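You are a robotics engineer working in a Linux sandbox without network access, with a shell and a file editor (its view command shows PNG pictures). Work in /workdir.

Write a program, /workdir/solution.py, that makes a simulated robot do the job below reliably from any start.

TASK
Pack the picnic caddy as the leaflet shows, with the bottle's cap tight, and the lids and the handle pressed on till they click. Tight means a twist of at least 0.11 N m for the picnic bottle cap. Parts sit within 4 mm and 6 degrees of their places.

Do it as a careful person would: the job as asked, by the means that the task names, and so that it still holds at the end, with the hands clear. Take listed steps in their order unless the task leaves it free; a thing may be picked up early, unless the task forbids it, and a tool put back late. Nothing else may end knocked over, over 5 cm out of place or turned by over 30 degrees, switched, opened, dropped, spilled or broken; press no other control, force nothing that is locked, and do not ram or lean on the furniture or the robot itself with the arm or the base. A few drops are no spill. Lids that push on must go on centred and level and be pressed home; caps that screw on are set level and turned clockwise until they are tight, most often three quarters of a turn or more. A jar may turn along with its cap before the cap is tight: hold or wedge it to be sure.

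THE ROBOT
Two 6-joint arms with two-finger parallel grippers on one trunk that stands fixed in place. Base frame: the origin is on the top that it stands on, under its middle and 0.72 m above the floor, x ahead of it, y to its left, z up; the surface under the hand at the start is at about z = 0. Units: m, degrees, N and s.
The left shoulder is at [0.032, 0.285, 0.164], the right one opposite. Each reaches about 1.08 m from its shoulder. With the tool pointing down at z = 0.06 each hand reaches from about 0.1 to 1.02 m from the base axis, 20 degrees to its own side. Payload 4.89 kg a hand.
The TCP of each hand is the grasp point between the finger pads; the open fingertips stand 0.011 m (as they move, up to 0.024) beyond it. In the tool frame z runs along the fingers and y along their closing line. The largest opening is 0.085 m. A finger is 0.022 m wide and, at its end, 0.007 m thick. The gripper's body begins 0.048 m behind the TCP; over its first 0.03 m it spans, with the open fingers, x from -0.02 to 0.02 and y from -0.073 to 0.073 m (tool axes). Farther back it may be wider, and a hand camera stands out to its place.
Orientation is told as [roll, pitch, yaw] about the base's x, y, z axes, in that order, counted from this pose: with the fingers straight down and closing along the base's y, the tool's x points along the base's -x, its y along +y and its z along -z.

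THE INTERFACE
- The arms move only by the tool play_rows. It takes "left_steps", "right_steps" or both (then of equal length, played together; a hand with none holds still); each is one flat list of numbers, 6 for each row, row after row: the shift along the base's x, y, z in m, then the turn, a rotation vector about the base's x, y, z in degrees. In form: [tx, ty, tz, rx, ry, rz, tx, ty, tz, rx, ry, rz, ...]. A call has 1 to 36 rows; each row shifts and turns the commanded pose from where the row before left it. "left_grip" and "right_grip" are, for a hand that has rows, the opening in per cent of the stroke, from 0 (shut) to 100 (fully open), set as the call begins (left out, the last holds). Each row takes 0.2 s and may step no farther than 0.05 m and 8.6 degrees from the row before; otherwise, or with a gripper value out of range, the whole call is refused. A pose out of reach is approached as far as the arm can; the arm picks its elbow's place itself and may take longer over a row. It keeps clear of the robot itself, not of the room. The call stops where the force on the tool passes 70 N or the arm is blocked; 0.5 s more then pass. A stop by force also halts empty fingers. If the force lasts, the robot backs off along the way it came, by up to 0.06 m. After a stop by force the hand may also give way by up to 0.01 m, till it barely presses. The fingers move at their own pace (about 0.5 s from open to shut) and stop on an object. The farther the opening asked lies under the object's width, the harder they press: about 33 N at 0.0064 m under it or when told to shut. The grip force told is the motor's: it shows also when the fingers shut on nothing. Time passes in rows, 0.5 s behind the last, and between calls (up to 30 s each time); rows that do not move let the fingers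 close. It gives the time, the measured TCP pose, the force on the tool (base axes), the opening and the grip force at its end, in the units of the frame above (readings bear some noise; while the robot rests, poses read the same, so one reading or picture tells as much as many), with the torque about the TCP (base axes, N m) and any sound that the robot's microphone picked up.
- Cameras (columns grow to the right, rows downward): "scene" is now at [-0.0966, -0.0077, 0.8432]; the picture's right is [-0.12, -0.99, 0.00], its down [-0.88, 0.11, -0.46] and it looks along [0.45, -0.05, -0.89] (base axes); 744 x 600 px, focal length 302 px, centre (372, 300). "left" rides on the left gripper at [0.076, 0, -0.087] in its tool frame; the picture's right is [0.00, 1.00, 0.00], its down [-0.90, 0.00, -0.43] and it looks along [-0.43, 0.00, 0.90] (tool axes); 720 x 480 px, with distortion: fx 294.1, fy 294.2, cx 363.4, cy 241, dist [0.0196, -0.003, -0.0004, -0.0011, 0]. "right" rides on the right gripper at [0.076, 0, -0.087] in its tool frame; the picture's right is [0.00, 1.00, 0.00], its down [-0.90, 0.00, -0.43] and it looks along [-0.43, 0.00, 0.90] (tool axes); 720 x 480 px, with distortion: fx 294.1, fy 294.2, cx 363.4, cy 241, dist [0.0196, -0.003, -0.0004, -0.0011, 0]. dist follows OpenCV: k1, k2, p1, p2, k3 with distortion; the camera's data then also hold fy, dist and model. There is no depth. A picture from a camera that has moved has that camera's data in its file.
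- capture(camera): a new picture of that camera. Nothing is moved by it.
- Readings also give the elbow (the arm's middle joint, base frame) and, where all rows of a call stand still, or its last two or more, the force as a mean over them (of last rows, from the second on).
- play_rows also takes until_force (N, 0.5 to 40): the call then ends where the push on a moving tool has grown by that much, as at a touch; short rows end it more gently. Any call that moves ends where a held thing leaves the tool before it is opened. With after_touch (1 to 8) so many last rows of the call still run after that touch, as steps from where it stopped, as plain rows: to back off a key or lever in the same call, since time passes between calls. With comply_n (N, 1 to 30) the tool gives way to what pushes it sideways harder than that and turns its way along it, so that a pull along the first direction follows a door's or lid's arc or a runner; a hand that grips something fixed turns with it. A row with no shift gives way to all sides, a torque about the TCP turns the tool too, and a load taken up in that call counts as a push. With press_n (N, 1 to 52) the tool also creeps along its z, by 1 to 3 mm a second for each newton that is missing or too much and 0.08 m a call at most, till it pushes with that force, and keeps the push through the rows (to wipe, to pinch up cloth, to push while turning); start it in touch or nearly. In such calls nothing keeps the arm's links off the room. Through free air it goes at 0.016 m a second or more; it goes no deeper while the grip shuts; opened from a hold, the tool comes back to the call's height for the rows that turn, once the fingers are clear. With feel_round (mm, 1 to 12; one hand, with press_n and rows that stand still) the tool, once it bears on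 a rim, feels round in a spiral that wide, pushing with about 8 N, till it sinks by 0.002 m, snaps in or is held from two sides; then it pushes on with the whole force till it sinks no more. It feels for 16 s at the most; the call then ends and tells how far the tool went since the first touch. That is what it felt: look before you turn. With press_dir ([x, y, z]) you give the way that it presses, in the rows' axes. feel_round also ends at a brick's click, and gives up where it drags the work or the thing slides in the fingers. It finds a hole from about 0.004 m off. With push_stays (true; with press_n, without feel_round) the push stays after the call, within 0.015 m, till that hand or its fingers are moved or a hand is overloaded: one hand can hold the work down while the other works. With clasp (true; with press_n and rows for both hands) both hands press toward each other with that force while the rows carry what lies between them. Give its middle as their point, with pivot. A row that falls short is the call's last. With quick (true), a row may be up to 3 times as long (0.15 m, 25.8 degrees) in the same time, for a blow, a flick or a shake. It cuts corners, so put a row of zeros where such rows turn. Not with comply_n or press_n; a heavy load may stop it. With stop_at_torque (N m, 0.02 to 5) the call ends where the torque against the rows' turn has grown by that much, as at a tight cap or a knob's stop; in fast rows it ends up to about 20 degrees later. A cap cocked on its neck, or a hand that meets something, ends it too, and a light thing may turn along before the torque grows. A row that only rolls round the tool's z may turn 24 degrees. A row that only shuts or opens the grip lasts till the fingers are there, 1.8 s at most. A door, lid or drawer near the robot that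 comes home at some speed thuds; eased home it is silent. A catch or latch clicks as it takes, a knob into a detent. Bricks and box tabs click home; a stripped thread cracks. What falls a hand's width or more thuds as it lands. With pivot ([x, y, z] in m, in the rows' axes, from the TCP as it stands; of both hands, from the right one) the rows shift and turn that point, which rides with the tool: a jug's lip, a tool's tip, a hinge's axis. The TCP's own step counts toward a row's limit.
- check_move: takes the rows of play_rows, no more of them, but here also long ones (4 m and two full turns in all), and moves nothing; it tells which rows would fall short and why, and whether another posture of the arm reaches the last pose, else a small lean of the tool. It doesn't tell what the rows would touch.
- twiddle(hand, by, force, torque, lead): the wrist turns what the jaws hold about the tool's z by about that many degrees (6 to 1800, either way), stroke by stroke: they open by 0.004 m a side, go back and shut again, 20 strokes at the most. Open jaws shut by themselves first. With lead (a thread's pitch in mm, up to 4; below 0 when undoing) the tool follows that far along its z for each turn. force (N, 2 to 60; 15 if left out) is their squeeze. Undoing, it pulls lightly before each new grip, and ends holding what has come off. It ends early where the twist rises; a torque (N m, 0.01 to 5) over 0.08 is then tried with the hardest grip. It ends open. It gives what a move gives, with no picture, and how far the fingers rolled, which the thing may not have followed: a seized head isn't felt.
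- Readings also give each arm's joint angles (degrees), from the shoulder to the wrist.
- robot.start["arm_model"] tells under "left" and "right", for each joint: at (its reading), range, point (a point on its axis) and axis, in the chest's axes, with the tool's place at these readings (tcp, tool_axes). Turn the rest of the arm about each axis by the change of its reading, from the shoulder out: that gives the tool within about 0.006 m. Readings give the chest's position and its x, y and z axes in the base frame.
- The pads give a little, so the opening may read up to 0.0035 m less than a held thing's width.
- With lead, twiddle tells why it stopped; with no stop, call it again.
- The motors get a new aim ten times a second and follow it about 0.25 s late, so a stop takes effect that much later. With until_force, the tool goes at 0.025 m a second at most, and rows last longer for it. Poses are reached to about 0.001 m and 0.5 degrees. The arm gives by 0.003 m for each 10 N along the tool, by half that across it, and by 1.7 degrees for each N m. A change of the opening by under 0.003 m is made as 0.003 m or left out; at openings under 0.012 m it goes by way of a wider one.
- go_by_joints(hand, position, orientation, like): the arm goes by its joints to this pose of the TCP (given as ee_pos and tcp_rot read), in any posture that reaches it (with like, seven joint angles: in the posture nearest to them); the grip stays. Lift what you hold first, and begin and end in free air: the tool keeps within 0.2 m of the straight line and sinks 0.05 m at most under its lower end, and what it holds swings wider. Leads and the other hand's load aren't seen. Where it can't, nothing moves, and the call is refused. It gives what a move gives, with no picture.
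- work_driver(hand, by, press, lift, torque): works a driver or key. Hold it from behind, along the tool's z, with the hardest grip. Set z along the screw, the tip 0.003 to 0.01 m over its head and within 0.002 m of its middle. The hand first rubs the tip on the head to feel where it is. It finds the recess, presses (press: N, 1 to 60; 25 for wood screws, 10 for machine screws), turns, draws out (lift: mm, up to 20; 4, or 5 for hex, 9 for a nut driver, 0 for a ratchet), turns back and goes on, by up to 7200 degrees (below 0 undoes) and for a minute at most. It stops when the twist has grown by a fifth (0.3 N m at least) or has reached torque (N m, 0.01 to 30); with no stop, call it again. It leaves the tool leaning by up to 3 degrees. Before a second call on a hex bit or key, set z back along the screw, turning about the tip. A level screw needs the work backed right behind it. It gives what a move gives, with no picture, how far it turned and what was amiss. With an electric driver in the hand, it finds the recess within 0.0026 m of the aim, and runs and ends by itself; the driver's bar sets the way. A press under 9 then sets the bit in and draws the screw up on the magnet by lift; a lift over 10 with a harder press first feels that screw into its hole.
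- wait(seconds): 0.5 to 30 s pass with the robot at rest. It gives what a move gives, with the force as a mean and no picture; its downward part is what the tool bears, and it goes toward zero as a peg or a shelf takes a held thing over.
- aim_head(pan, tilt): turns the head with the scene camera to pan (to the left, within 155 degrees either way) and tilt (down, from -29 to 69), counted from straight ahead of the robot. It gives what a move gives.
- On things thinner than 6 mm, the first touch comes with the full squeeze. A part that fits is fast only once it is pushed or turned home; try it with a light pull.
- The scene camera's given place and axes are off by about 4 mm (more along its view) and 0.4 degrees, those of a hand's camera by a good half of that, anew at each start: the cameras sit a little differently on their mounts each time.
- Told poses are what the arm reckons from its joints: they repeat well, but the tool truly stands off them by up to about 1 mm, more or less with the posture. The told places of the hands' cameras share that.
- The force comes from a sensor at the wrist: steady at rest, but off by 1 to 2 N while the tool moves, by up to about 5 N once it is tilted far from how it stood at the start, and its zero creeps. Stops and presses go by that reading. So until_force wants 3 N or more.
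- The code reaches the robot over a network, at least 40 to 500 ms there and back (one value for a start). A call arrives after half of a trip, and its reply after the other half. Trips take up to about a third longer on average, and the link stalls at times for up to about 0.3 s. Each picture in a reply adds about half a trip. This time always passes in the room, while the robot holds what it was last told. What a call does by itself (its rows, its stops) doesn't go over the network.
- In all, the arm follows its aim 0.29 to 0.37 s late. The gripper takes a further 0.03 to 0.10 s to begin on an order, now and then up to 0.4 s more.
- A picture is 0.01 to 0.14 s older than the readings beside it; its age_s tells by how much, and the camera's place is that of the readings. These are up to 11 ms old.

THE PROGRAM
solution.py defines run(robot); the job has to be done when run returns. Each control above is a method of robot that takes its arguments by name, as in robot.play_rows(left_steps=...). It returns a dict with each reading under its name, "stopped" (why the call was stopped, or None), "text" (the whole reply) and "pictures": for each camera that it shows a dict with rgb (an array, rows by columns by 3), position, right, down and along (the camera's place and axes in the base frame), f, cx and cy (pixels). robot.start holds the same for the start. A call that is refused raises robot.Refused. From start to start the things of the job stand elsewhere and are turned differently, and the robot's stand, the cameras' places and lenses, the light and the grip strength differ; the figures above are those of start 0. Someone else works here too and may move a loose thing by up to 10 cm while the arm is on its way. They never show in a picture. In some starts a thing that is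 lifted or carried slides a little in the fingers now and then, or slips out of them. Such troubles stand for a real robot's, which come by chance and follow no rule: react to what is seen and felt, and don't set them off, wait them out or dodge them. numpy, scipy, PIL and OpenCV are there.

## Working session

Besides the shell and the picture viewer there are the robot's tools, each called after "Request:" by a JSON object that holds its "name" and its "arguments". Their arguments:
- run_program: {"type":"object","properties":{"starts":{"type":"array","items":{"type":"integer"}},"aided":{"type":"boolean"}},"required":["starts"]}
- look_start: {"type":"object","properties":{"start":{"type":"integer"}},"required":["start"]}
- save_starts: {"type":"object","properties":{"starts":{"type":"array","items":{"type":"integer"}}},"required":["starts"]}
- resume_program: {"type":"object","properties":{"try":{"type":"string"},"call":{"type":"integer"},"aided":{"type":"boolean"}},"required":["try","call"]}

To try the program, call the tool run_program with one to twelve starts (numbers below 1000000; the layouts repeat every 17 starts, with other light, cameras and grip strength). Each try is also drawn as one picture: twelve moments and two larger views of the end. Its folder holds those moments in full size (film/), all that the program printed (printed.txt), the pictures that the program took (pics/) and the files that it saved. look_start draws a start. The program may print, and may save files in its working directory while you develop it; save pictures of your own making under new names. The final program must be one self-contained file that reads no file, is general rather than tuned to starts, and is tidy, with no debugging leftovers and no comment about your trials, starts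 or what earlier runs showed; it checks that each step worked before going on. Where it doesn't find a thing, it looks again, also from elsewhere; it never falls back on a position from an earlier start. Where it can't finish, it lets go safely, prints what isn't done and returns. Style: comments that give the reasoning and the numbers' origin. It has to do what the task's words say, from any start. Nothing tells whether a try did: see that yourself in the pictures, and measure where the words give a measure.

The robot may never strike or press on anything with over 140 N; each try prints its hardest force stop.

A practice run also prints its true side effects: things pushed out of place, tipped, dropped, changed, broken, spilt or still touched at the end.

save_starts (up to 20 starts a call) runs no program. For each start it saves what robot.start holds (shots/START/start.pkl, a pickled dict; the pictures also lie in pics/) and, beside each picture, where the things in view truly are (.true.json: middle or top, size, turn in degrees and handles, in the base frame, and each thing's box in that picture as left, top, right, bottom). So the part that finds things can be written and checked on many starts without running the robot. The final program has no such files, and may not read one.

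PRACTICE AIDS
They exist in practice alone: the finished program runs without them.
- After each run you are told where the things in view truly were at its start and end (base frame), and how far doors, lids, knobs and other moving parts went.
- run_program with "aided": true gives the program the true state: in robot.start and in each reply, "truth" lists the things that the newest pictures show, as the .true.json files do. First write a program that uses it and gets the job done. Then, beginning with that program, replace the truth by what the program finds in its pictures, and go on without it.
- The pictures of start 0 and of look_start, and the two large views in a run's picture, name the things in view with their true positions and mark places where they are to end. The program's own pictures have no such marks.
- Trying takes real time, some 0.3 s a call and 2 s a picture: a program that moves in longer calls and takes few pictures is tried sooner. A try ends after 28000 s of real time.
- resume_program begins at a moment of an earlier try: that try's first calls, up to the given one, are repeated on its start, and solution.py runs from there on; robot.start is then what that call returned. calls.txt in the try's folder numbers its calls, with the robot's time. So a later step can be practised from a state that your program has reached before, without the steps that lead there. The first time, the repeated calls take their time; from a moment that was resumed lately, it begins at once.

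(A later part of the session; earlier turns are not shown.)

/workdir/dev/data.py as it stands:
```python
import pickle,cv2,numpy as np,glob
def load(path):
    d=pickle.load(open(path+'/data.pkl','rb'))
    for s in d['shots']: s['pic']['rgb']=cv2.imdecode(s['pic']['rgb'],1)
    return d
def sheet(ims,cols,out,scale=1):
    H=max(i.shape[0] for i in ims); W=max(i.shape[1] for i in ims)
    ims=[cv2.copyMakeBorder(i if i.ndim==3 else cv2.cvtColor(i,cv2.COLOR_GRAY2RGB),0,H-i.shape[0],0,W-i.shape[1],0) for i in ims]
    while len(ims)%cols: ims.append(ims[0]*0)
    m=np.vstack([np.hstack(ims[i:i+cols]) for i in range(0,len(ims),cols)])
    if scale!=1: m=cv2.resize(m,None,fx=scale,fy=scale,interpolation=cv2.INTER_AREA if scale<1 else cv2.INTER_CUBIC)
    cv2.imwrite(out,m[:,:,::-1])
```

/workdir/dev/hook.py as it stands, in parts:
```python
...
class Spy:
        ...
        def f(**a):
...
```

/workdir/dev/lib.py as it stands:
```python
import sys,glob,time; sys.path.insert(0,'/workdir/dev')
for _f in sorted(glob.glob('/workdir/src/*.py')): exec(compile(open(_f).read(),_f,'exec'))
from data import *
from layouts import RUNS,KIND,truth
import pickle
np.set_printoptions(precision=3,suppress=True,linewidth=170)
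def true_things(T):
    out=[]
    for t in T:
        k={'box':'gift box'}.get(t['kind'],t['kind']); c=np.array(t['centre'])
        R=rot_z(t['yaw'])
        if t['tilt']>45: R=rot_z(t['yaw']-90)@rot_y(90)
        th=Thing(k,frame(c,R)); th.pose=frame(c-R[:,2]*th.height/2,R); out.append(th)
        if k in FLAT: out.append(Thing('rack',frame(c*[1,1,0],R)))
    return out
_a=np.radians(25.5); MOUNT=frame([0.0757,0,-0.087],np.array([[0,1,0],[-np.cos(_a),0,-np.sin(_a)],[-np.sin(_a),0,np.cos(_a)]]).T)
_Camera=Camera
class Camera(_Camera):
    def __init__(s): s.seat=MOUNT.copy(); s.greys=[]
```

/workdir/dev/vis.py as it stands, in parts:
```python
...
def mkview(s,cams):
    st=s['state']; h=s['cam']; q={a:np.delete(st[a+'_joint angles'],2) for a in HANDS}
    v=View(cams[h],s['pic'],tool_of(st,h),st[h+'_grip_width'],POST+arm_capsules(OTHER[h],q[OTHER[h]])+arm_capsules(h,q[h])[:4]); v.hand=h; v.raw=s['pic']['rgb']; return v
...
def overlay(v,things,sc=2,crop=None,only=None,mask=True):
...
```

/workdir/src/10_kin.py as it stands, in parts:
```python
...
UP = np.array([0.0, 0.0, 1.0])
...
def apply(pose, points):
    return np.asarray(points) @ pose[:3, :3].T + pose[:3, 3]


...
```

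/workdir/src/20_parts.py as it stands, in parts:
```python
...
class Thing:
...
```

Request:
{"name": "run_program", "arguments": {"starts": [69,73,76,77,78]}}

```text
start 69: the program ran to its end; ended at 807 s after 411 calls; force stops 0; side effects: none; picture: runs/027_start69/film.png
truly, at the start (base frame, m): picnic caddy middle [0.409, -0.218, 0.018], turned -178.0 degrees; small picnic tub middle [0.12, -0.075, 0.025], turned 101.0 degrees; medium picnic tub middle [0.349, 0.121, 0.03], turned -72.0 degrees; large picnic tub middle [0.421, 0.303, 0.035], turned 23.0 degrees; picnic bottle middle [0.581, -0.327, 0.083], turned -168.0 degrees; picnic beaker middle [0.175, -0.519, 0.034], turned 170.0 degrees; picnic beaker middle [0.52, -0.04, 0.034], turned -69.0 degrees; picnic fork middle [0.282, -0.556, 0.074], turned -90.0 degrees; picnic spoon middle [0.278, -0.504, 0.073], turned -90.0 degrees; small tub lid middle [0.47, 0.097, 0.007], turned -95.0 degrees; medium tub lid middle [0.328, -0.052, 0.007], turned -73.0 degrees; large tub lid middle [0.253, 0.118, 0.007], turned 6.0 degrees; picnic bottle cap middle [0.182, -0.323, 0.011], turned -147.0 degrees; caddy handle middle [0.42, -0.55, 0.108], turned -90.0 degrees; leaflet middle [0.681, 0.017, 0.133], turned -91.0 degrees
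truly, at the end (base frame, m): picnic caddy middle [0.409, -0.219, 0.018], turned -178.0 degrees; small picnic tub middle [0.489, -0.172, 0.031], turned -157.0 degrees; medium picnic tub middle [0.408, -0.175, 0.036], turned -90.0 degrees; large picnic tub middle [0.328, -0.178, 0.041], turned -24.0 degrees; picnic bottle middle [0.492, -0.256, 0.089], turned -176.0 degrees; picnic beaker middle [0.331, -0.26, 0.077], turned -68.0 degrees; picnic beaker middle [0.331, -0.261, 0.04], turned -127.0 degrees; picnic fork middle [0.433, -0.268, 0.075], turned -178.0 degrees; picnic spoon middle [0.389, -0.27, 0.074], turned -178.0 degrees; small tub lid middle [0.489, -0.172, 0.053], turned -153.0 degrees; medium tub lid middle [0.408, -0.175, 0.063], turned -42.0 degrees; large tub lid middle [0.328, -0.178, 0.073], turned -12.0 degrees; picnic bottle cap middle [0.492, -0.256, 0.165], turned -162.0 degrees; caddy handle middle [0.409, -0.219, 0.11], turned -178.0 degrees
The caddy is packed.
calls 411 shots 96 sim 807s real 727s

start 73: the program ran to its end; ended at 726 s after 367 calls; force stops 1, the hardest at 70 N; side effects: none; picture: runs/027_start73/film.png
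truly, at the start (base frame, m): picnic caddy middle [0.365, -0.232, 0.018], turned -87.0 degrees; small picnic tub middle [0.442, -0.007, 0.025], turned -122.0 degrees; medium picnic tub middle [0.476, 0.235, 0.03], turned -132.0 degrees; large picnic tub middle [0.28, 0.221, 0.035], turned -96.0 degrees; picnic bottle middle [0.589, -0.24, 0.083], turned 175.0 degrees; picnic beaker middle [0.428, -0.439, 0.034], turned 164.0 degrees; picnic beaker middle [0.421, 0.125, 0.034], turned -132.0 degrees; small tub lid middle [0.08, -0.1, 0.007], turned -27.0 degrees; medium tub lid middle [0.198, -0.116, 0.007], turned 1.0 degrees; large tub lid middle [0.299, 0.013, 0.007], turned -52.0 degrees; picnic bottle cap middle [0.145, -0.226, 0.011], turned 89.0 degrees; caddy handle middle [0.42, -0.55, 0.108], turned -90.0 degrees; leaflet middle [0.663, 0.043, 0.133], turned -82.0 degrees; picnic gift box middle [0.71, -0.7, 0.105], turned -86.0 degrees
truly, at the end (base frame, m): picnic caddy middle [0.365, -0.232, 0.018], turned -87.0 degrees; small picnic tub middle [0.442, -0.007, 0.025], turned -122.0 degrees; medium picnic tub middle [0.476, 0.235, 0.03], turned -132.0 degrees; large picnic tub middle [0.28, 0.221, 0.035], turned -96.0 degrees; picnic bottle middle [0.401, -0.149, 0.089], turned -161.0 degrees; picnic beaker middle [0.427, 0.122, 0.034], turned -79.0 degrees; picnic beaker middle [0.427, 0.121, 0.071], turned -97.0 degrees; picnic fork middle [0.283, -0.556, 0.074], turned -90.0 degrees; picnic spoon middle [0.278, -0.504, 0.073], turned -90.0 degrees; small tub lid middle [0.08, -0.1, 0.007], turned -27.0 degrees; medium tub lid middle [0.198, -0.116, 0.007], turned 1.0 degrees; large tub lid middle [0.299, 0.013, 0.007], turned -52.0 degrees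; picnic bottle cap middle [0.401, -0.149, 0.165], turned 90.0 degrees; caddy handle middle [0.42, -0.55, 0.108], turned -90.0 degrees
Setback: the beaker has slipped out of the fingers.
Setback: the beaker does not go into its place.
Setback: the beaker was not between the fingers.
Setback: the beaker was not between the fingers.
Setback: the beaker was not between the fingers.
Setback: the beaker was not between the fingers.
Setback: the beaker was not between the fingers.
Not done: pack the beaker, pack the spoon, pack the fork, pack the small tub, pack the medium tub, pack the large tub, pack the small lid, press the small lid home, pack the medium lid, press the medium lid home, pack the large lid, press the large lid home, pack the handle, press the handle home.
calls 367 shots 71 sim 726s real 636s

start 76: the program ran to its end; ended at 867 s after 440 calls; force stops 0; side effects: none; picture: runs/027_start76/film.png
truly, at the start (base frame, m): picnic caddy middle [0.278, -0.11, 0.018], turned -179.0 degrees; small picnic tub middle [0.332, 0.043, 0.025], turned 12.0 degrees; medium picnic tub middle [0.296, 0.282, 0.03], turned 171.0 degrees; large picnic tub middle [0.441, 0.048, 0.035], turned -162.0 degrees; picnic bottle middle [0.539, -0.272, 0.083], turned -11.0 degrees; picnic beaker middle [0.348, 0.193, 0.034], turned -135.0 degrees; small tub lid middle [0.41, 0.299, 0.007], turned -84.0 degrees; medium tub lid middle [0.485, 0.203, 0.007], turned -103.0 degrees; large tub lid middle [0.42, 0.384, 0.007], turned 77.0 degrees; picnic bottle cap middle [0.545, -0.474, 0.011], turned 150.0 degrees; caddy handle middle [0.42, -0.4, 0.108], turned -90.0 degrees; leaflet middle [0.667, 0.264, 0.133], turned -92.0 degrees; tumbler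 shipping case middle [0.7, -1.04, 0.068], turned -87.0 degrees; picnic gift box middle [0.71, -0.55, 0.105], turned -86.0 degrees
truly, at the end (base frame, m): picnic caddy middle [0.278, -0.111, 0.018], turned -179.0 degrees; small picnic tub middle [0.359, -0.067, 0.031], turned -27.0 degrees; medium picnic tub middle [0.278, -0.068, 0.036], turned 152.0 degrees; large picnic tub middle [0.198, -0.068, 0.041], turned -151.0 degrees; picnic bottle middle [0.36, -0.149, 0.089], turned -85.0 degrees; picnic beaker middle [0.198, -0.149, 0.077], turned -124.0 degrees; picnic beaker middle [0.199, -0.15, 0.04], turned -175.0 degrees; picnic fork middle [0.301, -0.16, 0.075], turned -180.0 degrees; picnic spoon middle [0.257, -0.163, 0.074], turned -179.0 degrees; small tub lid middle [0.359, -0.067, 0.053], turned 141.0 degrees; medium tub lid middle [0.278, -0.068, 0.063], turned -132.0 degrees; large tub lid middle [0.198, -0.068, 0.073], turned 58.0 degrees; picnic bottle cap middle [0.36, -0.149, 0.165], turned 47.0 degrees; caddy handle middle [0.278, -0.111, 0.11], turned -180.0 degrees
The caddy is packed.
calls 440 shots 101 sim 866s real 804s

start 77: the program ran to its end; ended at 940 s after 443 calls; force stops 0; side effects: none; picture: runs/027_start77/film.png
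truly, at the start (base frame, m): picnic caddy middle [0.287, 0.027, 0.018], turned -2.0 degrees; medium picnic tub middle [0.489, 0.088, 0.03], turned 112.0 degrees; large picnic tub middle [0.477, -0.126, 0.035], turned -71.0 degrees; picnic bottle middle [0.581, -0.108, 0.083], turned 43.0 degrees; picnic beaker middle [0.32, -0.175, 0.034], turned 148.0 degrees; picnic beaker middle [0.509, 0.19, 0.034], turned -51.0 degrees; picnic fork middle [0.282, -0.356, 0.074], turned -90.0 degrees; picnic spoon middle [0.278, -0.304, 0.073], turned -90.0 degrees; small tub lid middle [0.339, 0.168, 0.007], turned -108.0 degrees; large tub lid middle [0.494, 0.414, 0.007], turned -107.0 degrees; picnic bottle cap middle [0.172, -0.247, 0.011], turned 22.0 degrees; caddy handle middle [0.42, -0.35, 0.108], turned -90.0 degrees; leaflet middle [0.687, 0.227, 0.133], turned -95.0 degrees; picnic gift box middle [0.71, -0.5, 0.105], turned -86.0 degrees
truly, at the end (base frame, m): picnic caddy middle [0.287, 0.027, 0.018], turned -2.0 degrees; small picnic tub middle [0.206, -0.015, 0.031], turned 55.0 degrees; medium picnic tub middle [0.286, -0.016, 0.036], turned -149.0 degrees; large picnic tub middle [0.366, -0.02, 0.041], turned 57.0 degrees; picnic bottle middle [0.209, 0.069, 0.089], turned 87.0 degrees; picnic beaker middle [0.368, 0.065, 0.04], turned -177.0 degrees; picnic beaker middle [0.369, 0.066, 0.077], turned -49.0 degrees; picnic fork middle [0.266, 0.077, 0.075], turned -2.0 degrees; picnic spoon middle [0.31, 0.076, 0.074], turned -2.0 degrees; small tub lid middle [0.206, -0.015, 0.053], turned 39.0 degrees; medium tub lid middle [0.286, -0.016, 0.063], turned -80.0 degrees; large tub lid middle [0.366, -0.02, 0.073], turned -128.0 degrees; picnic bottle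 cap middle [0.209, 0.069, 0.165], turned 4.0 degrees; caddy handle middle [0.287, 0.027, 0.11], turned -2.0 degrees
Setback: the beaker has slipped out of the fingers.
Setback: the medium tub does not keep still.
The caddy is packed.
calls 443 shots 98 sim 940s real 823s

start 78: the program ran to its end; ended at 751 s after 379 calls; force stops 0; side effects: none; picture: runs/027_start78/film.png
truly, at the start (base frame, m): picnic caddy middle [0.358, -0.075, 0.018], turned -92.0 degrees; small picnic tub middle [0.387, 0.228, 0.025], turned -34.0 degrees; medium picnic tub middle [0.482, 0.13, 0.03], turned -119.0 degrees; large picnic tub middle [0.523, -0.037, 0.035], turned -144.0 degrees; picnic bottle middle [0.546, -0.255, 0.083], turned 149.0 degrees; picnic beaker middle [0.212, -0.019, 0.034], turned 170.0 degrees; picnic beaker middle [0.428, 0.387, 0.034], turned -22.0 degrees; picnic fork middle [0.282, -0.456, 0.074], turned -90.0 degrees; picnic spoon middle [0.278, -0.404, 0.073], turned -90.0 degrees; small tub lid middle [0.207, 0.125, 0.007], turned 13.0 degrees; medium tub lid middle [0.609, -0.116, 0.007], turned -169.0 degrees; large tub lid middle [0.301, 0.299, 0.007], turned 4.0 degrees; picnic bottle cap middle [0.637, -0.366, 0.011], turned -1.0 degrees; caddy handle middle [0.42, -0.45, 0.108], turned -90.0 degrees; leaflet middle [0.703, 0.165, 0.133], turned -94.0 degrees
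truly, at the end (base frame, m): picnic caddy middle [0.358, -0.075, 0.018], turned -92.0 degrees; small picnic tub middle [0.319, 0.007, 0.031], turned -6.0 degrees; medium picnic tub middle [0.316, -0.073, 0.036], turned -51.0 degrees; large picnic tub middle [0.313, -0.152, 0.041], turned 123.0 degrees; picnic bottle middle [0.402, 0.003, 0.089], turned -157.0 degrees; picnic beaker middle [0.393, -0.156, 0.04], turned 167.0 degrees; picnic beaker middle [0.393, -0.157, 0.077], turned -126.0 degrees; picnic fork middle [0.409, -0.055, 0.075], turned -92.0 degrees; picnic spoon middle [0.407, -0.098, 0.074], turned -92.0 degrees; small tub lid middle [0.319, 0.007, 0.053], turned 121.0 degrees; medium tub lid middle [0.316, -0.073, 0.063], turned -162.0 degrees; large tub lid middle [0.313, -0.152, 0.073], turned 62.0 degrees; picnic bottle cap middle [0.402, 0.003, 0.165], turned 85.0 degrees; caddy handle middle [0.358, -0.075, 0.11], turned -92.0 degrees
The caddy is packed.
calls 379 shots 84 sim 750s real 690s
```

```bash
cd /workdir; ./sm 027; grep -n "== pack the beaker" runs/027_start73/log.txt
```

```text
-- runs/027_start69
bottle <r0> z0;cap <l0> z0;tighten the cap <r0> turned 137 sank 1.64 TNone turned 461 sank 3.74 TNone turned 727 sank 5.64 Tone;beaker <r0> z0;beaker <r32> z1;spoon <r0> z0;fork <r0> z0;small tub <r0> z0;medium tub <r0> z0;large tub <l0> z0;small lid <r0> z1 (snap@25);medium lid <r0> z1 (snap@25);large lid <r0> z1 (snap@25);handle <r10> z2 (snap@25)
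-- runs/027_start73
bottle <r0> z0;cap <l0> z0;tighten the cap <r0> turned 144 sank 1.10 TNone turned 468 sank 3.70 TNone turned 723 sank 5.30 Tone;beaker <r0> z0;beaker <r0> LEFT !!the beaker has slipped out of the fingers;beaker <r0> z23 z30 z31 z31 z31 z32 z32 z29 z31 z37 z32 z31 z31 z31 z30 z31 !!the beaker does not go into its place;beaker <l0> !!the beaker was not between the fingers;beaker <l0> !!the beaker was not between the fingers;beaker <r0> !!the beaker was not between the fingers;beaker <r0> !!the beaker was not between the fingers;beaker <l0> !!the beaker was not between the fingers
-- runs/027_start76
bottle <r0> z0;cap <r0> z0;tighten the cap <r0> turned 180 sank 1.55 TNone turned 504 sank 4.85 TNone turned 834 sank 20.0 TNone turned 845 sank 5.65 Tone;beaker <l0> z0;beaker <r45> z1;spoon <r0> z0;fork <r0> z30 z0;small tub <r0> z0;medium tub <r0> z0;large tub <r0> z0;small lid <l0> z2;press the small lid home <r15> (snap@25);medium lid <l0> z1 (snap@25);large lid <l0> z1 (snap@15);handle <r10> z2 (snap@25)
-- runs/027_start77
bottle <r0> z0;cap <l0> z0;tighten the cap <l0> turned 198 sank 1.95 TNone turned 521 sank 3.95 TNone turned 715 sank 6.05 Tone;beaker <r0> LEFT !!the beaker has slipped out of the fingers;beaker <r0> z0;beaker <l0> z0;spoon <r0> z0;fork <r0> z0;small tub <l20> z0;medium tub <l0> !!the medium tub does not keep still;medium tub <l0> z0;large tub <r0> z0;small lid <l0> z10 z10 z10 z1 (snap@25);medium lid <r15> z10 z1 (snap@25);large lid <l0> z2 (snap@25);handle <r10> z2 (snap@25)
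-- runs/027_start78
bottle <r0> z0;cap <r0> z0;tighten the cap <l0> turned 83 sank 0.14 TNone turned 413 sank 3.54 TNone turned 721 sank 6.14 Tone;beaker <r0> z0;beaker <l0> z0;spoon <r0> z0;fork <r10> z1;small tub <l0> z0;medium tub <l0> z0;large tub <r0> z0;small lid <l0> z1 (snap@25);medium lid <r0> z1 (snap@25);large lid <r0> z1 (snap@25);handle <r10> z2 (snap@25)
205:== pack the beaker
248:== pack the beaker
273:== pack the beaker
519:== pack the beaker
548:== pack the beaker
575:== pack the beaker
604:== pack the beaker
633:== pack the beaker
```

View /workdir/runs/027_start73/film.png

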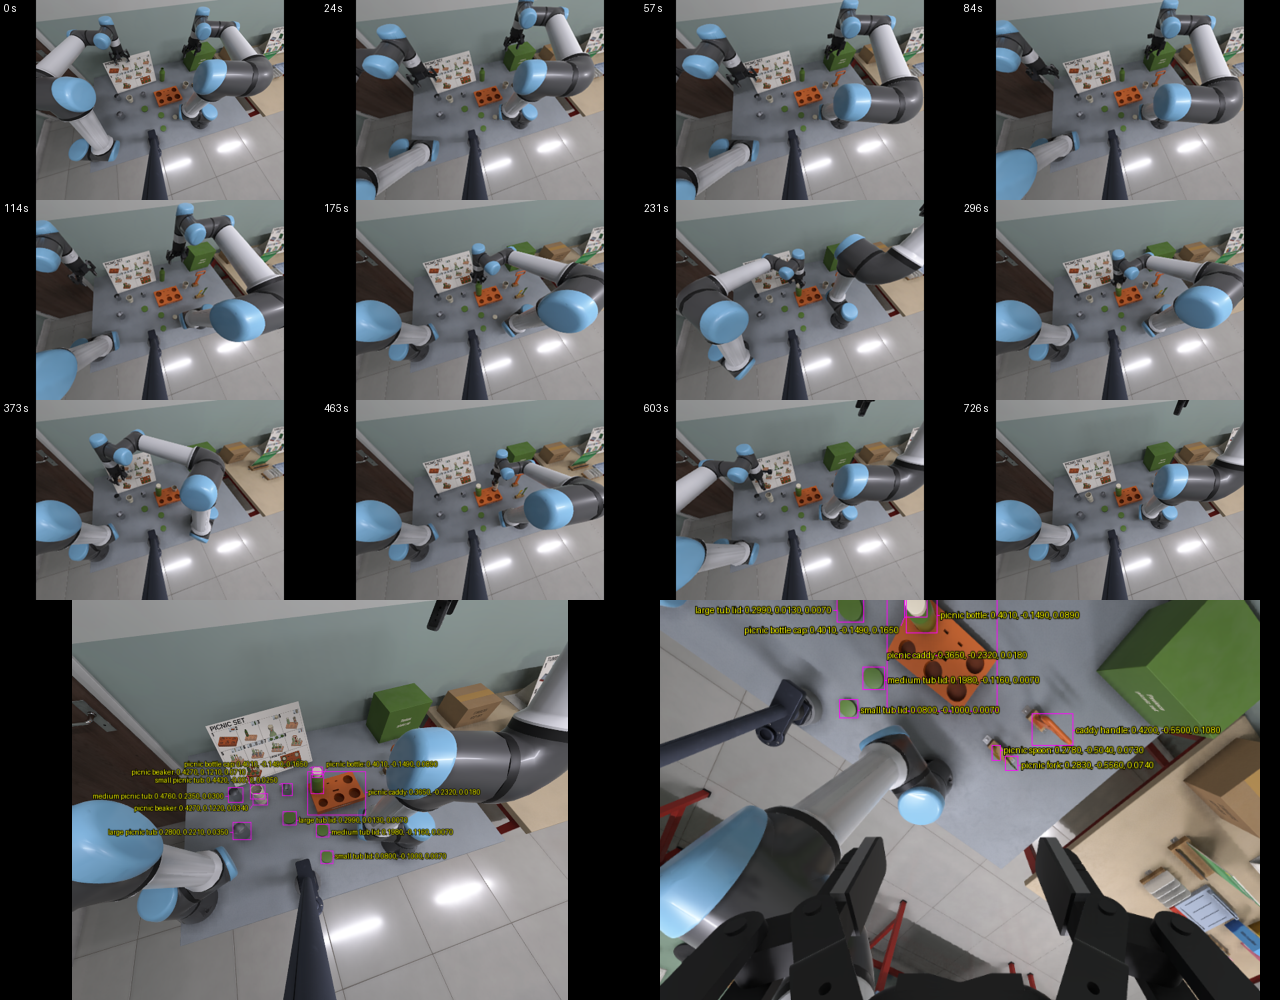

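```bash
cd /workdir && sed -n '248,345p' runs/027_start73/log.txt | grep -v "^     off" | cut -c1-230
```

```text
== pack the beaker
#155 t=351 play_ r n=2 {'right_grip': 100.0} p=[ 407.  -309.8  128. ] F=[ 0.5 -0.3 -0.9] T=[ 0.04  0.07 -0.02] w=85.1/0   
   plan right lean 0 cost 1.1
#157 t=356 play_ r n=19  p=[421.6 123.7 121.4] F=[ 0.5 -0.6 -0.4] T=[0.09 0.07 0.01] w=85.1/0   
#158 capture right shot38
     fit beaker d=[ 0.8  -1.14  0.  ] r=[0. 0. 0.] share=0.90 n=106 
#159 t=357 play_ r n=3  p=[422.2 123.8 107. ] F=[ 0.  -0.7 -0.4] T=[0.09 0.   0.  ] w=85.1/0   
#160 capture right shot39
     fit beaker d=[0.1  0.23 0.  ] r=[0. 0. 0.] share=0.90 n=106 
#161 t=361 play_ r n=10 {'until_force': 6, 'right_grip': 89.412} p=[422.  123.8  66.7] F=[ 0.  -0.4 -0.4] T=[0.05 0.   0.  ] w=76.4/0   
#162 t=363 play_ r n=2 {'right_grip': 54.118} p=[422.  123.8  66.9] F=[ 0.1 -0.4 -0.1] T=[0.05 0.02 0.  ] w=53.2/38   
#163 t=364 play_ r n=8  p=[422.2 123.8 105.4] F=[ 0.2 -0.6 -0.4] T=[ 0.07  0.04 -0.02] w=46.4/0 STOP stopped in row 6 (right hand): the held thing left the tool;  
SETBACK the beaker has slipped out of the fingers
#165 t=367 play_ r n=7  p=[422.4 123.5 249.8] F=[ 0.1 -0.1 -0.7] T=[ 0.    0.02 -0.02] w=46.4/0   
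#166 capture right shot40
#168 t=373 play_ r n=21  p=[422.3 123.7 299.9] F=[ 0.3 -0.5 -0.6] T=[ 0.06  0.03 -0.02] w=46.4/0   
#169 capture right shot41
#171 t=378 play_ r n=21  p=[422.7 123.3 249.7] F=[ 0.1 -0.4 -0.1] T=[0.05 0.02 0.01] w=46.4/0   
#172 capture right shot42
== pack the beaker
#173 t=382 play_ r n=2 {'right_grip': 100.0} p=[422.7 123.3 249.6] F=[ 0.4 -0.4 -0.2] T=[0.04 0.05 0.01] w=85.1/0   
   plan right lean 0 cost 1.1
#175 t=386 play_ r n=14  p=[421.8 124.8 121.4] F=[ 0.3 -0.5 -0.3] T=[0.08 0.05 0.  ] w=85.1/0   
#176 capture right shot43
     fit beaker d=[-0.46  0.9   0.  ] r=[0. 0. 0.] share=0.88 n=106 
#177 t=387 play_ r n=3  p=[420.7 124.8 107.2] F=[ 0.2 -0.2 -0.5] T=[0.02 0.03 0.01] w=85.1/0   
#178 capture right shot44
     fit beaker d=[-0.12 -0.15  0.  ] r=[0. 0. 0.] share=0.84 n=106 
#179 t=391 play_ r n=10 {'until_force': 6, 'right_grip': 89.412} p=[422.5 124.7  66.1] F=[ 0.4 -0.3  0. ] T=[0.05 0.06 0.  ] w=76.0/0   
#180 t=393 play_ r n=2 {'right_grip': 54.118} p=[422.5 124.7  66.3] F=[ 0.7 -0.3 -0.2] T=[0.04 0.1  0.  ] w=53.6/38   
#181 t=395 play_ r n=8  p=[422.2 124.8 122.1] F=[ 0.  -0.3 -1.1] T=[ 0.03  0.   -0.01] w=53.6/38   
#183 t=400 play_ r n=16  p=[ 409.3 -310.   194.5] F=[ 0.2 -0.3 -0.6] T=[0.04 0.02 0.  ] w=53.6/38   
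#184 capture right shot45
     fit beaker d=[-0.48 -0.8  -0.03] r=[0.01 0.05 0.  ] share=0.76 n=75 
     fit beaker d=[-1.98 -0.82  1.33] r=[0.   2.66 0.  ] share=0.57 n=78 
     fit caddy d=[ 0.12 -0.13 -0.28] r=[ 0.    0.   -0.05] share=0.89 n=197 
     fit beaker d=[-0.07 -0.57  0.01] r=[ 0.02 -0.   -0.  ] share=0.83 n=67 
#185 t=403 play_ r n=8 {'until_force': 8} p=[ 407.  -310.3  155.5] F=[ 0.3  0.1 -0.3] T=[-0.02  0.03  0.02] w=53.2/38   
#186 capture right shot46
     fit caddy d=[ 0.32 -0.16 -0.25] r=[0.   0.   0.01] share=0.91 n=187 
#187 t=405 play_ r n=5 {'until_force': 4} p=[ 406.9 -310.2  148.2] F=[ 0.4 -0.2 -0.2] T=[0.02 0.05 0.  ] w=53.2/38   
     foot [-0.34 -0.18 39.47]
#188 t=407 play_ r n=3 {'until_force': 4} p=[ 407.5 -309.5  145.2] F=[ 0.4 -0.5 -0.4] T=[0.06 0.04 0.  ] w=53.2/38   
     foot [ 0.34  0.6  36.47]
#189 t=408 play_ r n=3 {'until_force': 4} p=[ 407.2 -310.5  141.4] F=[ 0.5  0.2 -0.2] T=[-0.04  0.08  0.  ] w=53.2/38   
     foot [-0.04 -0.48 32.67]
#190 t=410 play_ r n=22 {'until_force': 4} p=[ 407.2 -310.5  132.2] F=[-0.2 -0.3  0.3] T=[0.04 0.03 0.  ] w=53.2/38 STOP stopped in row 8 (right hand): the force on the tool changed  
   short [-0.12 -0.4  23.47] [0. 0. 0.]
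#191 t=413 play_ r n=9  p=[ 407.2 -310.3  194.1] F=[ 0.3 -0.9 -1.2] T=[ 0.12  0.04 -0.01] w=53.2/38   
#192 capture right shot47
     fit beaker d=[-0.56 -0.7  -0.13] r=[ 0.   -0.03 -0.  ] share=0.65 n=74 
     fit beaker d=[-0.77 -0.91  0.09] r=[ 0.    3.13 -0.  ] share=0.52 n=77 
     fit caddy d=[-0.15  0.1   0.07] r=[ 0.    0.   -0.03] share=0.88 n=196 
     fit beaker d=[-0.98  2.74  0.01] r=[-0.04 -0.02 -0.  ] share=0.30 n=66 
#193 t=416 play_ r n=8 {'until_force': 8} p=[ 409.9 -311.5  161.9] F=[ 0.2 -0.3 -0.7] T=[ 0.05  0.03 -0.02] w=53.2/38 STOP stopped in row 8 (right hand): the force on the tool changed  
#194 capture right shot48
     fit caddy d=[-0.04 -0.05  0.  ] r=[0.   0.   0.02] share=0.92 n=192 
#195 t=419 play_ r n=9 {'until_force': 4} p=[ 409.1 -311.   146.9] F=[ 0.2 -0.5  0.1] T=[0.09 0.03 0.  ] w=53.2/38   
     foot [-0.48  0.75 38.19]
#196 t=421 play_ r n=3 {'until_force': 4} p=[ 409.7 -312.5  145.1] F=[ 0.1 -0.1 -0.4] T=[0.03 0.02 0.  ] w=53.2/38   
     foot [ 0.12 -0.75 36.39]
#197 t=422 play_ r n=3 {'until_force': 4} p=[ 408.7 -311.1  142. ] F=[ 0.5 -0.6 -0.5] T=[0.1  0.07 0.01] w=53.2/38   
     foot [-0.88  0.65 33.29]
#198 t=424 play_ r n=22 {'until_force': 4} p=[ 408.9 -311.4  138.5] F=[0.  0.1 0.4] T=[-0.04  0.    0.  ] w=53.2/38 STOP stopped in row 4 (right hand): the force on the tool changed  
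   short [-0.68  0.35 29.79] [0. 0. 0.]
#199 t=425 play_ r n=3  p=[ 408.9 -311.3  150. ] F=[ 0.1 -0.5 -0.7] T=[ 0.08  0.03 -0.02] w=53.2/38   
#200 t=427 play_ r n=3 {'until_force': 4} p=[ 409.2 -311.2  146.8] F=[ 0.4 -0.1 -0.6] T=[ 0.02  0.06 -0.01] w=53.2/38   
     foot [ 0.21  0.   39.3 ]
#201 t=428 play_ r n=3 {'until_force': 4} p=[ 409.1 -311.3  143.7] F=[ 0.  -0.5 -0.9] T=[ 0.07 -0.01  0.01] w=53.2/37   
     foot [ 0.19 -0.02 36.2 ]
#202 t=430 play_ r n=3 {'until_force': 4} p=[ 409.2 -311.2  140.5] F=[ 0.4 -0.4 -0.6] T=[0.05 0.06 0.01] w=53.2/38   
     foot [ 0.21  0.   33.  ]
#203 t=431 play_ r n=22 {'until_force': 4} p=[ 409.2 -311.4  138.6] F=[ 0.2 -0.2  0.5] T=[0.   0.05 0.  ] w=53.2/38 STOP stopped in row 3 (right hand): the force on the tool changed  
   short [-0.38  0.35 31.1 ] [-0.59  0.54  0.  ]
#204 t=433 play_ r n=3  p=[ 409.3 -311.6  151. ] F=[ 0.   0.1 -0.6] T=[-0.01  0.01 -0.02] w=53.2/38   
```

```bash
cd /workdir && sed -n '345,548p' runs/027_start73/log.txt | grep -v "^     off\|foot" | cut -c1-200 | awk 'NR<8 || NR>68' | head -70; cat dev/vis.py
```

```text
#204 t=433 play_ r n=3  p=[ 409.3 -311.6  151. ] F=[ 0.   0.1 -0.6] T=[-0.01  0.01 -0.02] w=53.2/38   
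#205 t=434 play_ r n=4 {'until_force': 4} p=[ 409.3 -312.5  145.9] F=[ 0.3 -0.2 -0.3] T=[0.03 0.03 0.  ] w=53.2/38   
#206 t=436 play_ r n=3 {'until_force': 4} p=[ 410.1 -312.7  143.8] F=[ 0.3 -0.2 -0.7] T=[0.04 0.05 0.  ] w=53.2/37   
#207 t=437 play_ r n=3 {'until_force': 4} p=[ 409.2 -313.6  140.8] F=[ 0.5  0.  -0.8] T=[0.01 0.07 0.  ] w=53.2/38   
#208 t=439 play_ r n=22 {'until_force': 4} p=[ 409.1 -313.7  138.6] F=[ 0.2 -0.3  0.4] T=[-0.01  0.    0.01] w=53.2/38 STOP stopped in row 4 (right hand): the force on the tool changed  
   short [-0.48 -1.95 31.  ] [ 0.1  -1.13  0.  ]
#209 t=440 play_ r n=3  p=[ 409.3 -313.3  150.5] F=[ 0.2 -0.2 -1. ] T=[0.03 0.03 0.  ] w=53.2/38   
#261 t=520 play_ r n=3 {'until_force': 4} p=[ 411.3 -312.4  147.2] F=[ 0.3 -0.4 -0.9] T=[0.06 0.04 0.  ] w=53.2/38   
#262 t=522 play_ r n=22 {'until_force': 4} p=[ 411.8 -312.4  144.2] F=[-0.1 -0.5  0.4] T=[ 0.03 -0.01  0.01] w=53.2/38 STOP stopped in row 4 (right hand): the force on the tool changed  
   short [ 2.54 -0.82 29.7 ] [ 2.82 -0.62  0.  ]
#263 t=523 play_ r n=3  p=[ 411.6 -312.5  156. ] F=[ 0.5 -0.6 -1.1] T=[ 0.08  0.08 -0.01] w=53.2/38   
#264 t=525 play_ r n=5 {'until_force': 4} p=[ 407.3 -308.7  151.8] F=[ 0.6  0.  -0.6] T=[0.01 0.08 0.  ] w=53.2/38   
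#265 t=527 play_ r n=3 {'until_force': 4} p=[ 408.4 -309.   149.7] F=[ 0.  -0.2 -0.7] T=[0.03 0.   0.  ] w=53.2/38   
#266 t=528 play_ r n=3 {'until_force': 4} p=[ 406.7 -309.2  145.9] F=[ 0.5 -0.4 -0.6] T=[0.05 0.08 0.  ] w=53.2/38   
#267 t=530 play_ r n=22 {'until_force': 4} p=[ 407.7 -309.2  144.3] F=[1.  0.1 0.5] T=[0.02 0.04 0.01] w=53.2/38 STOP stopped in row 4 (right hand): the force on the tool changed  
   short [-1.47  2.46 31.1 ] [-1.72  2.45  0.  ]
#269 t=535 play_ r n=20  p=[421.5 124.8 150.5] F=[ 0.1 -0.3 -0.4] T=[0.03 0.02 0.01] w=53.2/38   
#270 t=537 play_ r n=8 {'until_force': 8} p=[423.  123.8 132.9] F=[ 0.2  0.2 -1.3] T=[-0.03  0.03 -0.01] w=53.2/38 STOP stopped in row 6 (right hand): the force on the tool changed  
#271 t=540 play_ r n=16 {'until_force': 4} p=[421.2 125.4 122.7] F=[ 0.1 -0.2  0.5] T=[0.01 0.1  0.01] w=53.2/38 STOP stopped in row 8 (right hand): the force on the tool changed  
#272 t=541 play_ r n=2 {'right_grip': 77.647} p=[421.2 125.4 122.7] F=[ 0.2 -0.1 -0.6] T=[0.01 0.03 0.  ] w=66.3/0   
#273 t=543 play_ r n=6  p=[421.5 125.  177.4] F=[ 0.4 -0.3 -0.4] T=[ 0.03  0.06 -0.01] w=66.3/0   
SETBACK the beaker does not go into its place
== pack the beaker
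#274 t=550 play_ r n=25  p=[ 293.5 -362.5  700. ] F=[ 0.5 -0.2 -0.7] T=[ 0.03  0.08 -0.01] w=66.3/0   
#275 t=552 play_ l n=2 {'left_grip': 100.0} p=[293.6 362.5 699.6] F=[ 0.1 -0.4  0.5] T=[0.05 0.01 0.  ] w=84.7/0   
   plan left lean 0 cost 1.35
#277 t=557 play_ l n=22  p=[420.5 126.1 121.4] F=[-0.3 -0.2  0.7] T=[ 0.03 -0.05  0.  ] w=84.7/0   
#278 capture left shot49
     fit beaker d=[ 4.68 -4.6   0.  ] r=[0. 0. 0.] share=0.43 n=106 
#279 t=560 play_ l n=4  p=[425.1 121.2 107.2] F=[-0.4 -0.7  0.8] T=[ 0.09 -0.05  0.  ] w=84.7/0   
#280 capture left shot50
     fit beaker d=[ 0.36 -1.16  0.  ] r=[0. 0. 0.] share=0.44 n=106 
#281 t=563 play_ l n=10 {'until_force': 6, 'left_grip': 89.412} p=[424.7 120.6  65.8] F=[-0.2 -0.1  1.1] T=[ 0.01 -0.03  0.02] w=76.0/0   
#282 t=564 play_ l n=2 {'left_grip': 54.118} p=[424.7 120.6  65.9] F=[-0.4 -0.6  1.4] T=[ 0.08 -0.12  0.  ] w=64.4/35   
#283 t=566 play_ l n=2 {'left_grip': 89.412} p=[424.7 120.6  65.9] F=[-0.6 -0.1  0.7] T=[ 0.01 -0.09  0.01] w=76.0/0   
#284 t=568 play_ l n=6  p=[424.9 119.7 122.9] F=[-0.2 -0.4  0.1] T=[ 0.05 -0.03 -0.01] w=76.0/0   
SETBACK the beaker was not between the fingers
#286 t=572 play_ l n=14  p=[425.8 120.4 249.6] F=[-0.3 -0.3  0.6] T=[ 0.05 -0.04 -0.01] w=76.0/0   
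#287 capture left shot51
#289 t=577 play_ l n=21  p=[425.1 119.9 299.9] F=[-0.3 -0.2  0.1] T=[ 0.03 -0.04 -0.01] w=76.0/0   
#290 capture left shot52
#292 t=583 play_ l n=21  p=[425.2 120.  250.1] F=[-0.6 -0.3  1. ] T=[ 0.04 -0.1   0.01] w=76.0/0   
#293 capture left shot53
== pack the beaker
from lib import *
def tool_of(st,h): return frame(st[h+'_ee_pos'],Rotation.from_euler('xyz',st[h+'_tcp_rot'],degrees=True).as_matrix()@TOOL_DOWN)
def mkview(s,cams):
    st=s['state']; h=s['cam']; q={a:np.delete(st[a+'_joint angles'],2) for a in HANDS}
    v=View(cams[h],s['pic'],tool_of(st,h),st[h+'_grip_width'],POST+arm_capsules(OTHER[h],q[OTHER[h]])+arm_capsules(h,q[h])[:4]); v.hand=h; v.raw=s['pic']['rgb']; return v
def survey_views(i):
    cams={h:Camera() for h in HANDS}
    return [mkview(s,cams) for s in load(RUNS[i])['shots'] if s['tag']=='survey' and s['cam']!='scene']
def overlay(v,things,sc=2,crop=None,only=None,mask=True):
    im=np.clip(v.rgb*130,0,255).astype(np.uint8)
    if mask: im[v.free_depth<5]=im[v.free_depth<5]*0.7+[0,0,50]
    im=cv2.resize(im,None,fx=sc,fy=sc,interpolation=cv2.INTER_CUBIC)
    for t in (only or things):
        if t.kind not in COLOUR_OF: continue
        P,px,n,seen=(a[0] for a in drawn(v,t.kind,t.pose[None]))
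        if seen.sum(): seen[seen]=~hidden(apply(t.pose,P[seen]),v.pose[:3,3],things)
        for p,m in zip(px[seen],n[seen]):
            a=(p+0.5)*sc-0.5; cv2.line(im,(a*16).astype(int),((a+4*m)*16).astype(int),(255,0,255),1,cv2.LINE_AA,4)
    if crop is not None:
        c,w,h=crop; p=(v.project(np.array(c))[0]*sc).astype(int); x=np.clip(p[0]-w//2,0,im.shape[1]-w); y=np.clip(p[1]-h//2,0,im.shape[0]-h); im=im[y:y+h,x:x+w]
    return im
if __name__=='__main__':
    i=int(sys.argv[1]); V=survey_views(i); T=true_things(truth(i)); C=[t for t in T if t.kind=='caddy'][0]
    for h in HANDS:
        t0=time.time(); P,s,n=fit(C,[v for v in V if v.hand==h],T,[10,10,0,0,0,3],(8,4,2,1.5),calibrate=True); print(h,P[:3,3],yaw_of(P),s,n,time.time()-t0)
    for t in T:
        if t.kind in COLOUR_OF:
            t0=time.time(); P,s,n=fit(t,V,T,[5,5,0,0,0,3]); r=rough_scores(t.kind,P[None],V,1.5,1)[0]
            print(f'{t.kind:12s}',(P[:3,3]-t.pose[:3,3])*1000,f'{wrap(yaw_of(P)-yaw_of(t.pose)):.1f} share {s:.2f} n {n} rough {r:.2f} t {time.time()-t0:.2f}'); t.pose=P
    sheet([overlay(V[k],T) for k in (1,4)],1,'/tmp/a.png')
```

```bash
cd /workdir && cat dev/lib.py | head -40; ls dev; cat > dev/shots.py <<'E'
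# python shots.py RUN i j k .. : crops of the shots with their fits
from vis import *
D=pickle.load(open(f'/workdir/runs/{sys.argv[1]}/data.pkl','rb'))['shots']; out=[]
class C0(Camera):
    def __init__(s): s.greys=[]
for i in map(int,sys.argv[2:]):
    s=dict(D[i]); s['pic']=dict(s['pic'],rgb=cv2.imdecode(s['pic']['rgb'],1)); c=C0()
    c.seat=s['seat'] if 'seat' in s else next(d['seat'] for d in D if d['cam']==s['cam'] and 'seat' in d)
    v=mkview(s,{s['cam']:c}); T=[Thing(*t) for t in s.get('things',[])]; F=[Thing(f['kind'],f['after']) for f in s.get('fits',[]) if f['kind']!='caddy']
    out.append(overlay(v,T,3,(apply(v.tool,0.04*UP),640,640),[F[0],F[-1]] if F else [Thing('rack',np.eye(4))],False))
sheet(out,2 if len(out)<5 else 3,'/tmp/a.png')
E
cd dev && OMP_NUM_THREADS=1 python shots.py 027_start73 45 46 47 48
```

```text
import sys,glob,time; sys.path.insert(0,'/workdir/dev')
for _f in sorted(glob.glob('/workdir/src/*.py')): exec(compile(open(_f).read(),_f,'exec'))
from data import *
from layouts import RUNS,KIND,truth
import pickle
np.set_printoptions(precision=3,suppress=True,linewidth=170)
def true_things(T):
    out=[]
    for t in T:
        k={'box':'gift box'}.get(t['kind'],t['kind']); c=np.array(t['centre'])
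        R=rot_z(t['yaw'])
        if t['tilt']>45: R=rot_z(t['yaw']-90)@rot_y(90)
        th=Thing(k,frame(c,R)); th.pose=frame(c-R[:,2]*th.height/2,R); out.append(th)
        if k in FLAT: out.append(Thing('rack',frame(c*[1,1,0],R)))
    return out
_a=np.radians(25.5); MOUNT=frame([0.0757,0,-0.087],np.array([[0,1,0],[-np.cos(_a),0,-np.sin(_a)],[-np.sin(_a),0,np.cos(_a)]]).T)
_Camera=Camera
class Camera(_Camera):
    def __init__(s): s.seat=MOUNT.copy(); s.greys=[]
base0.py
col.py
collect0.py
data.py
drop.py
ed.py
exp1.py
exp2.py
exp3.py
exp4.py
exp5.py
exp6.py
hook.py
kin.py
layouts.py
leaf.py
lib.py
look.py
meas0.py
meas1.py
polar.py
recal.py
run_close.py
run_servo.py
run_survey.py
show.py
t_dbg.py
t_false.py
t_find.py
t_first.py
t_flat.py
t_hand.py
t_lie.py
t_mc.py
t_plan.py
t_self.py
t_self2.py
t_self3.py
t_self4.py
t_shape.py
t_tips0.py
t_tips1.py
t_tips2.py
t_tips3.py
vis.py
```

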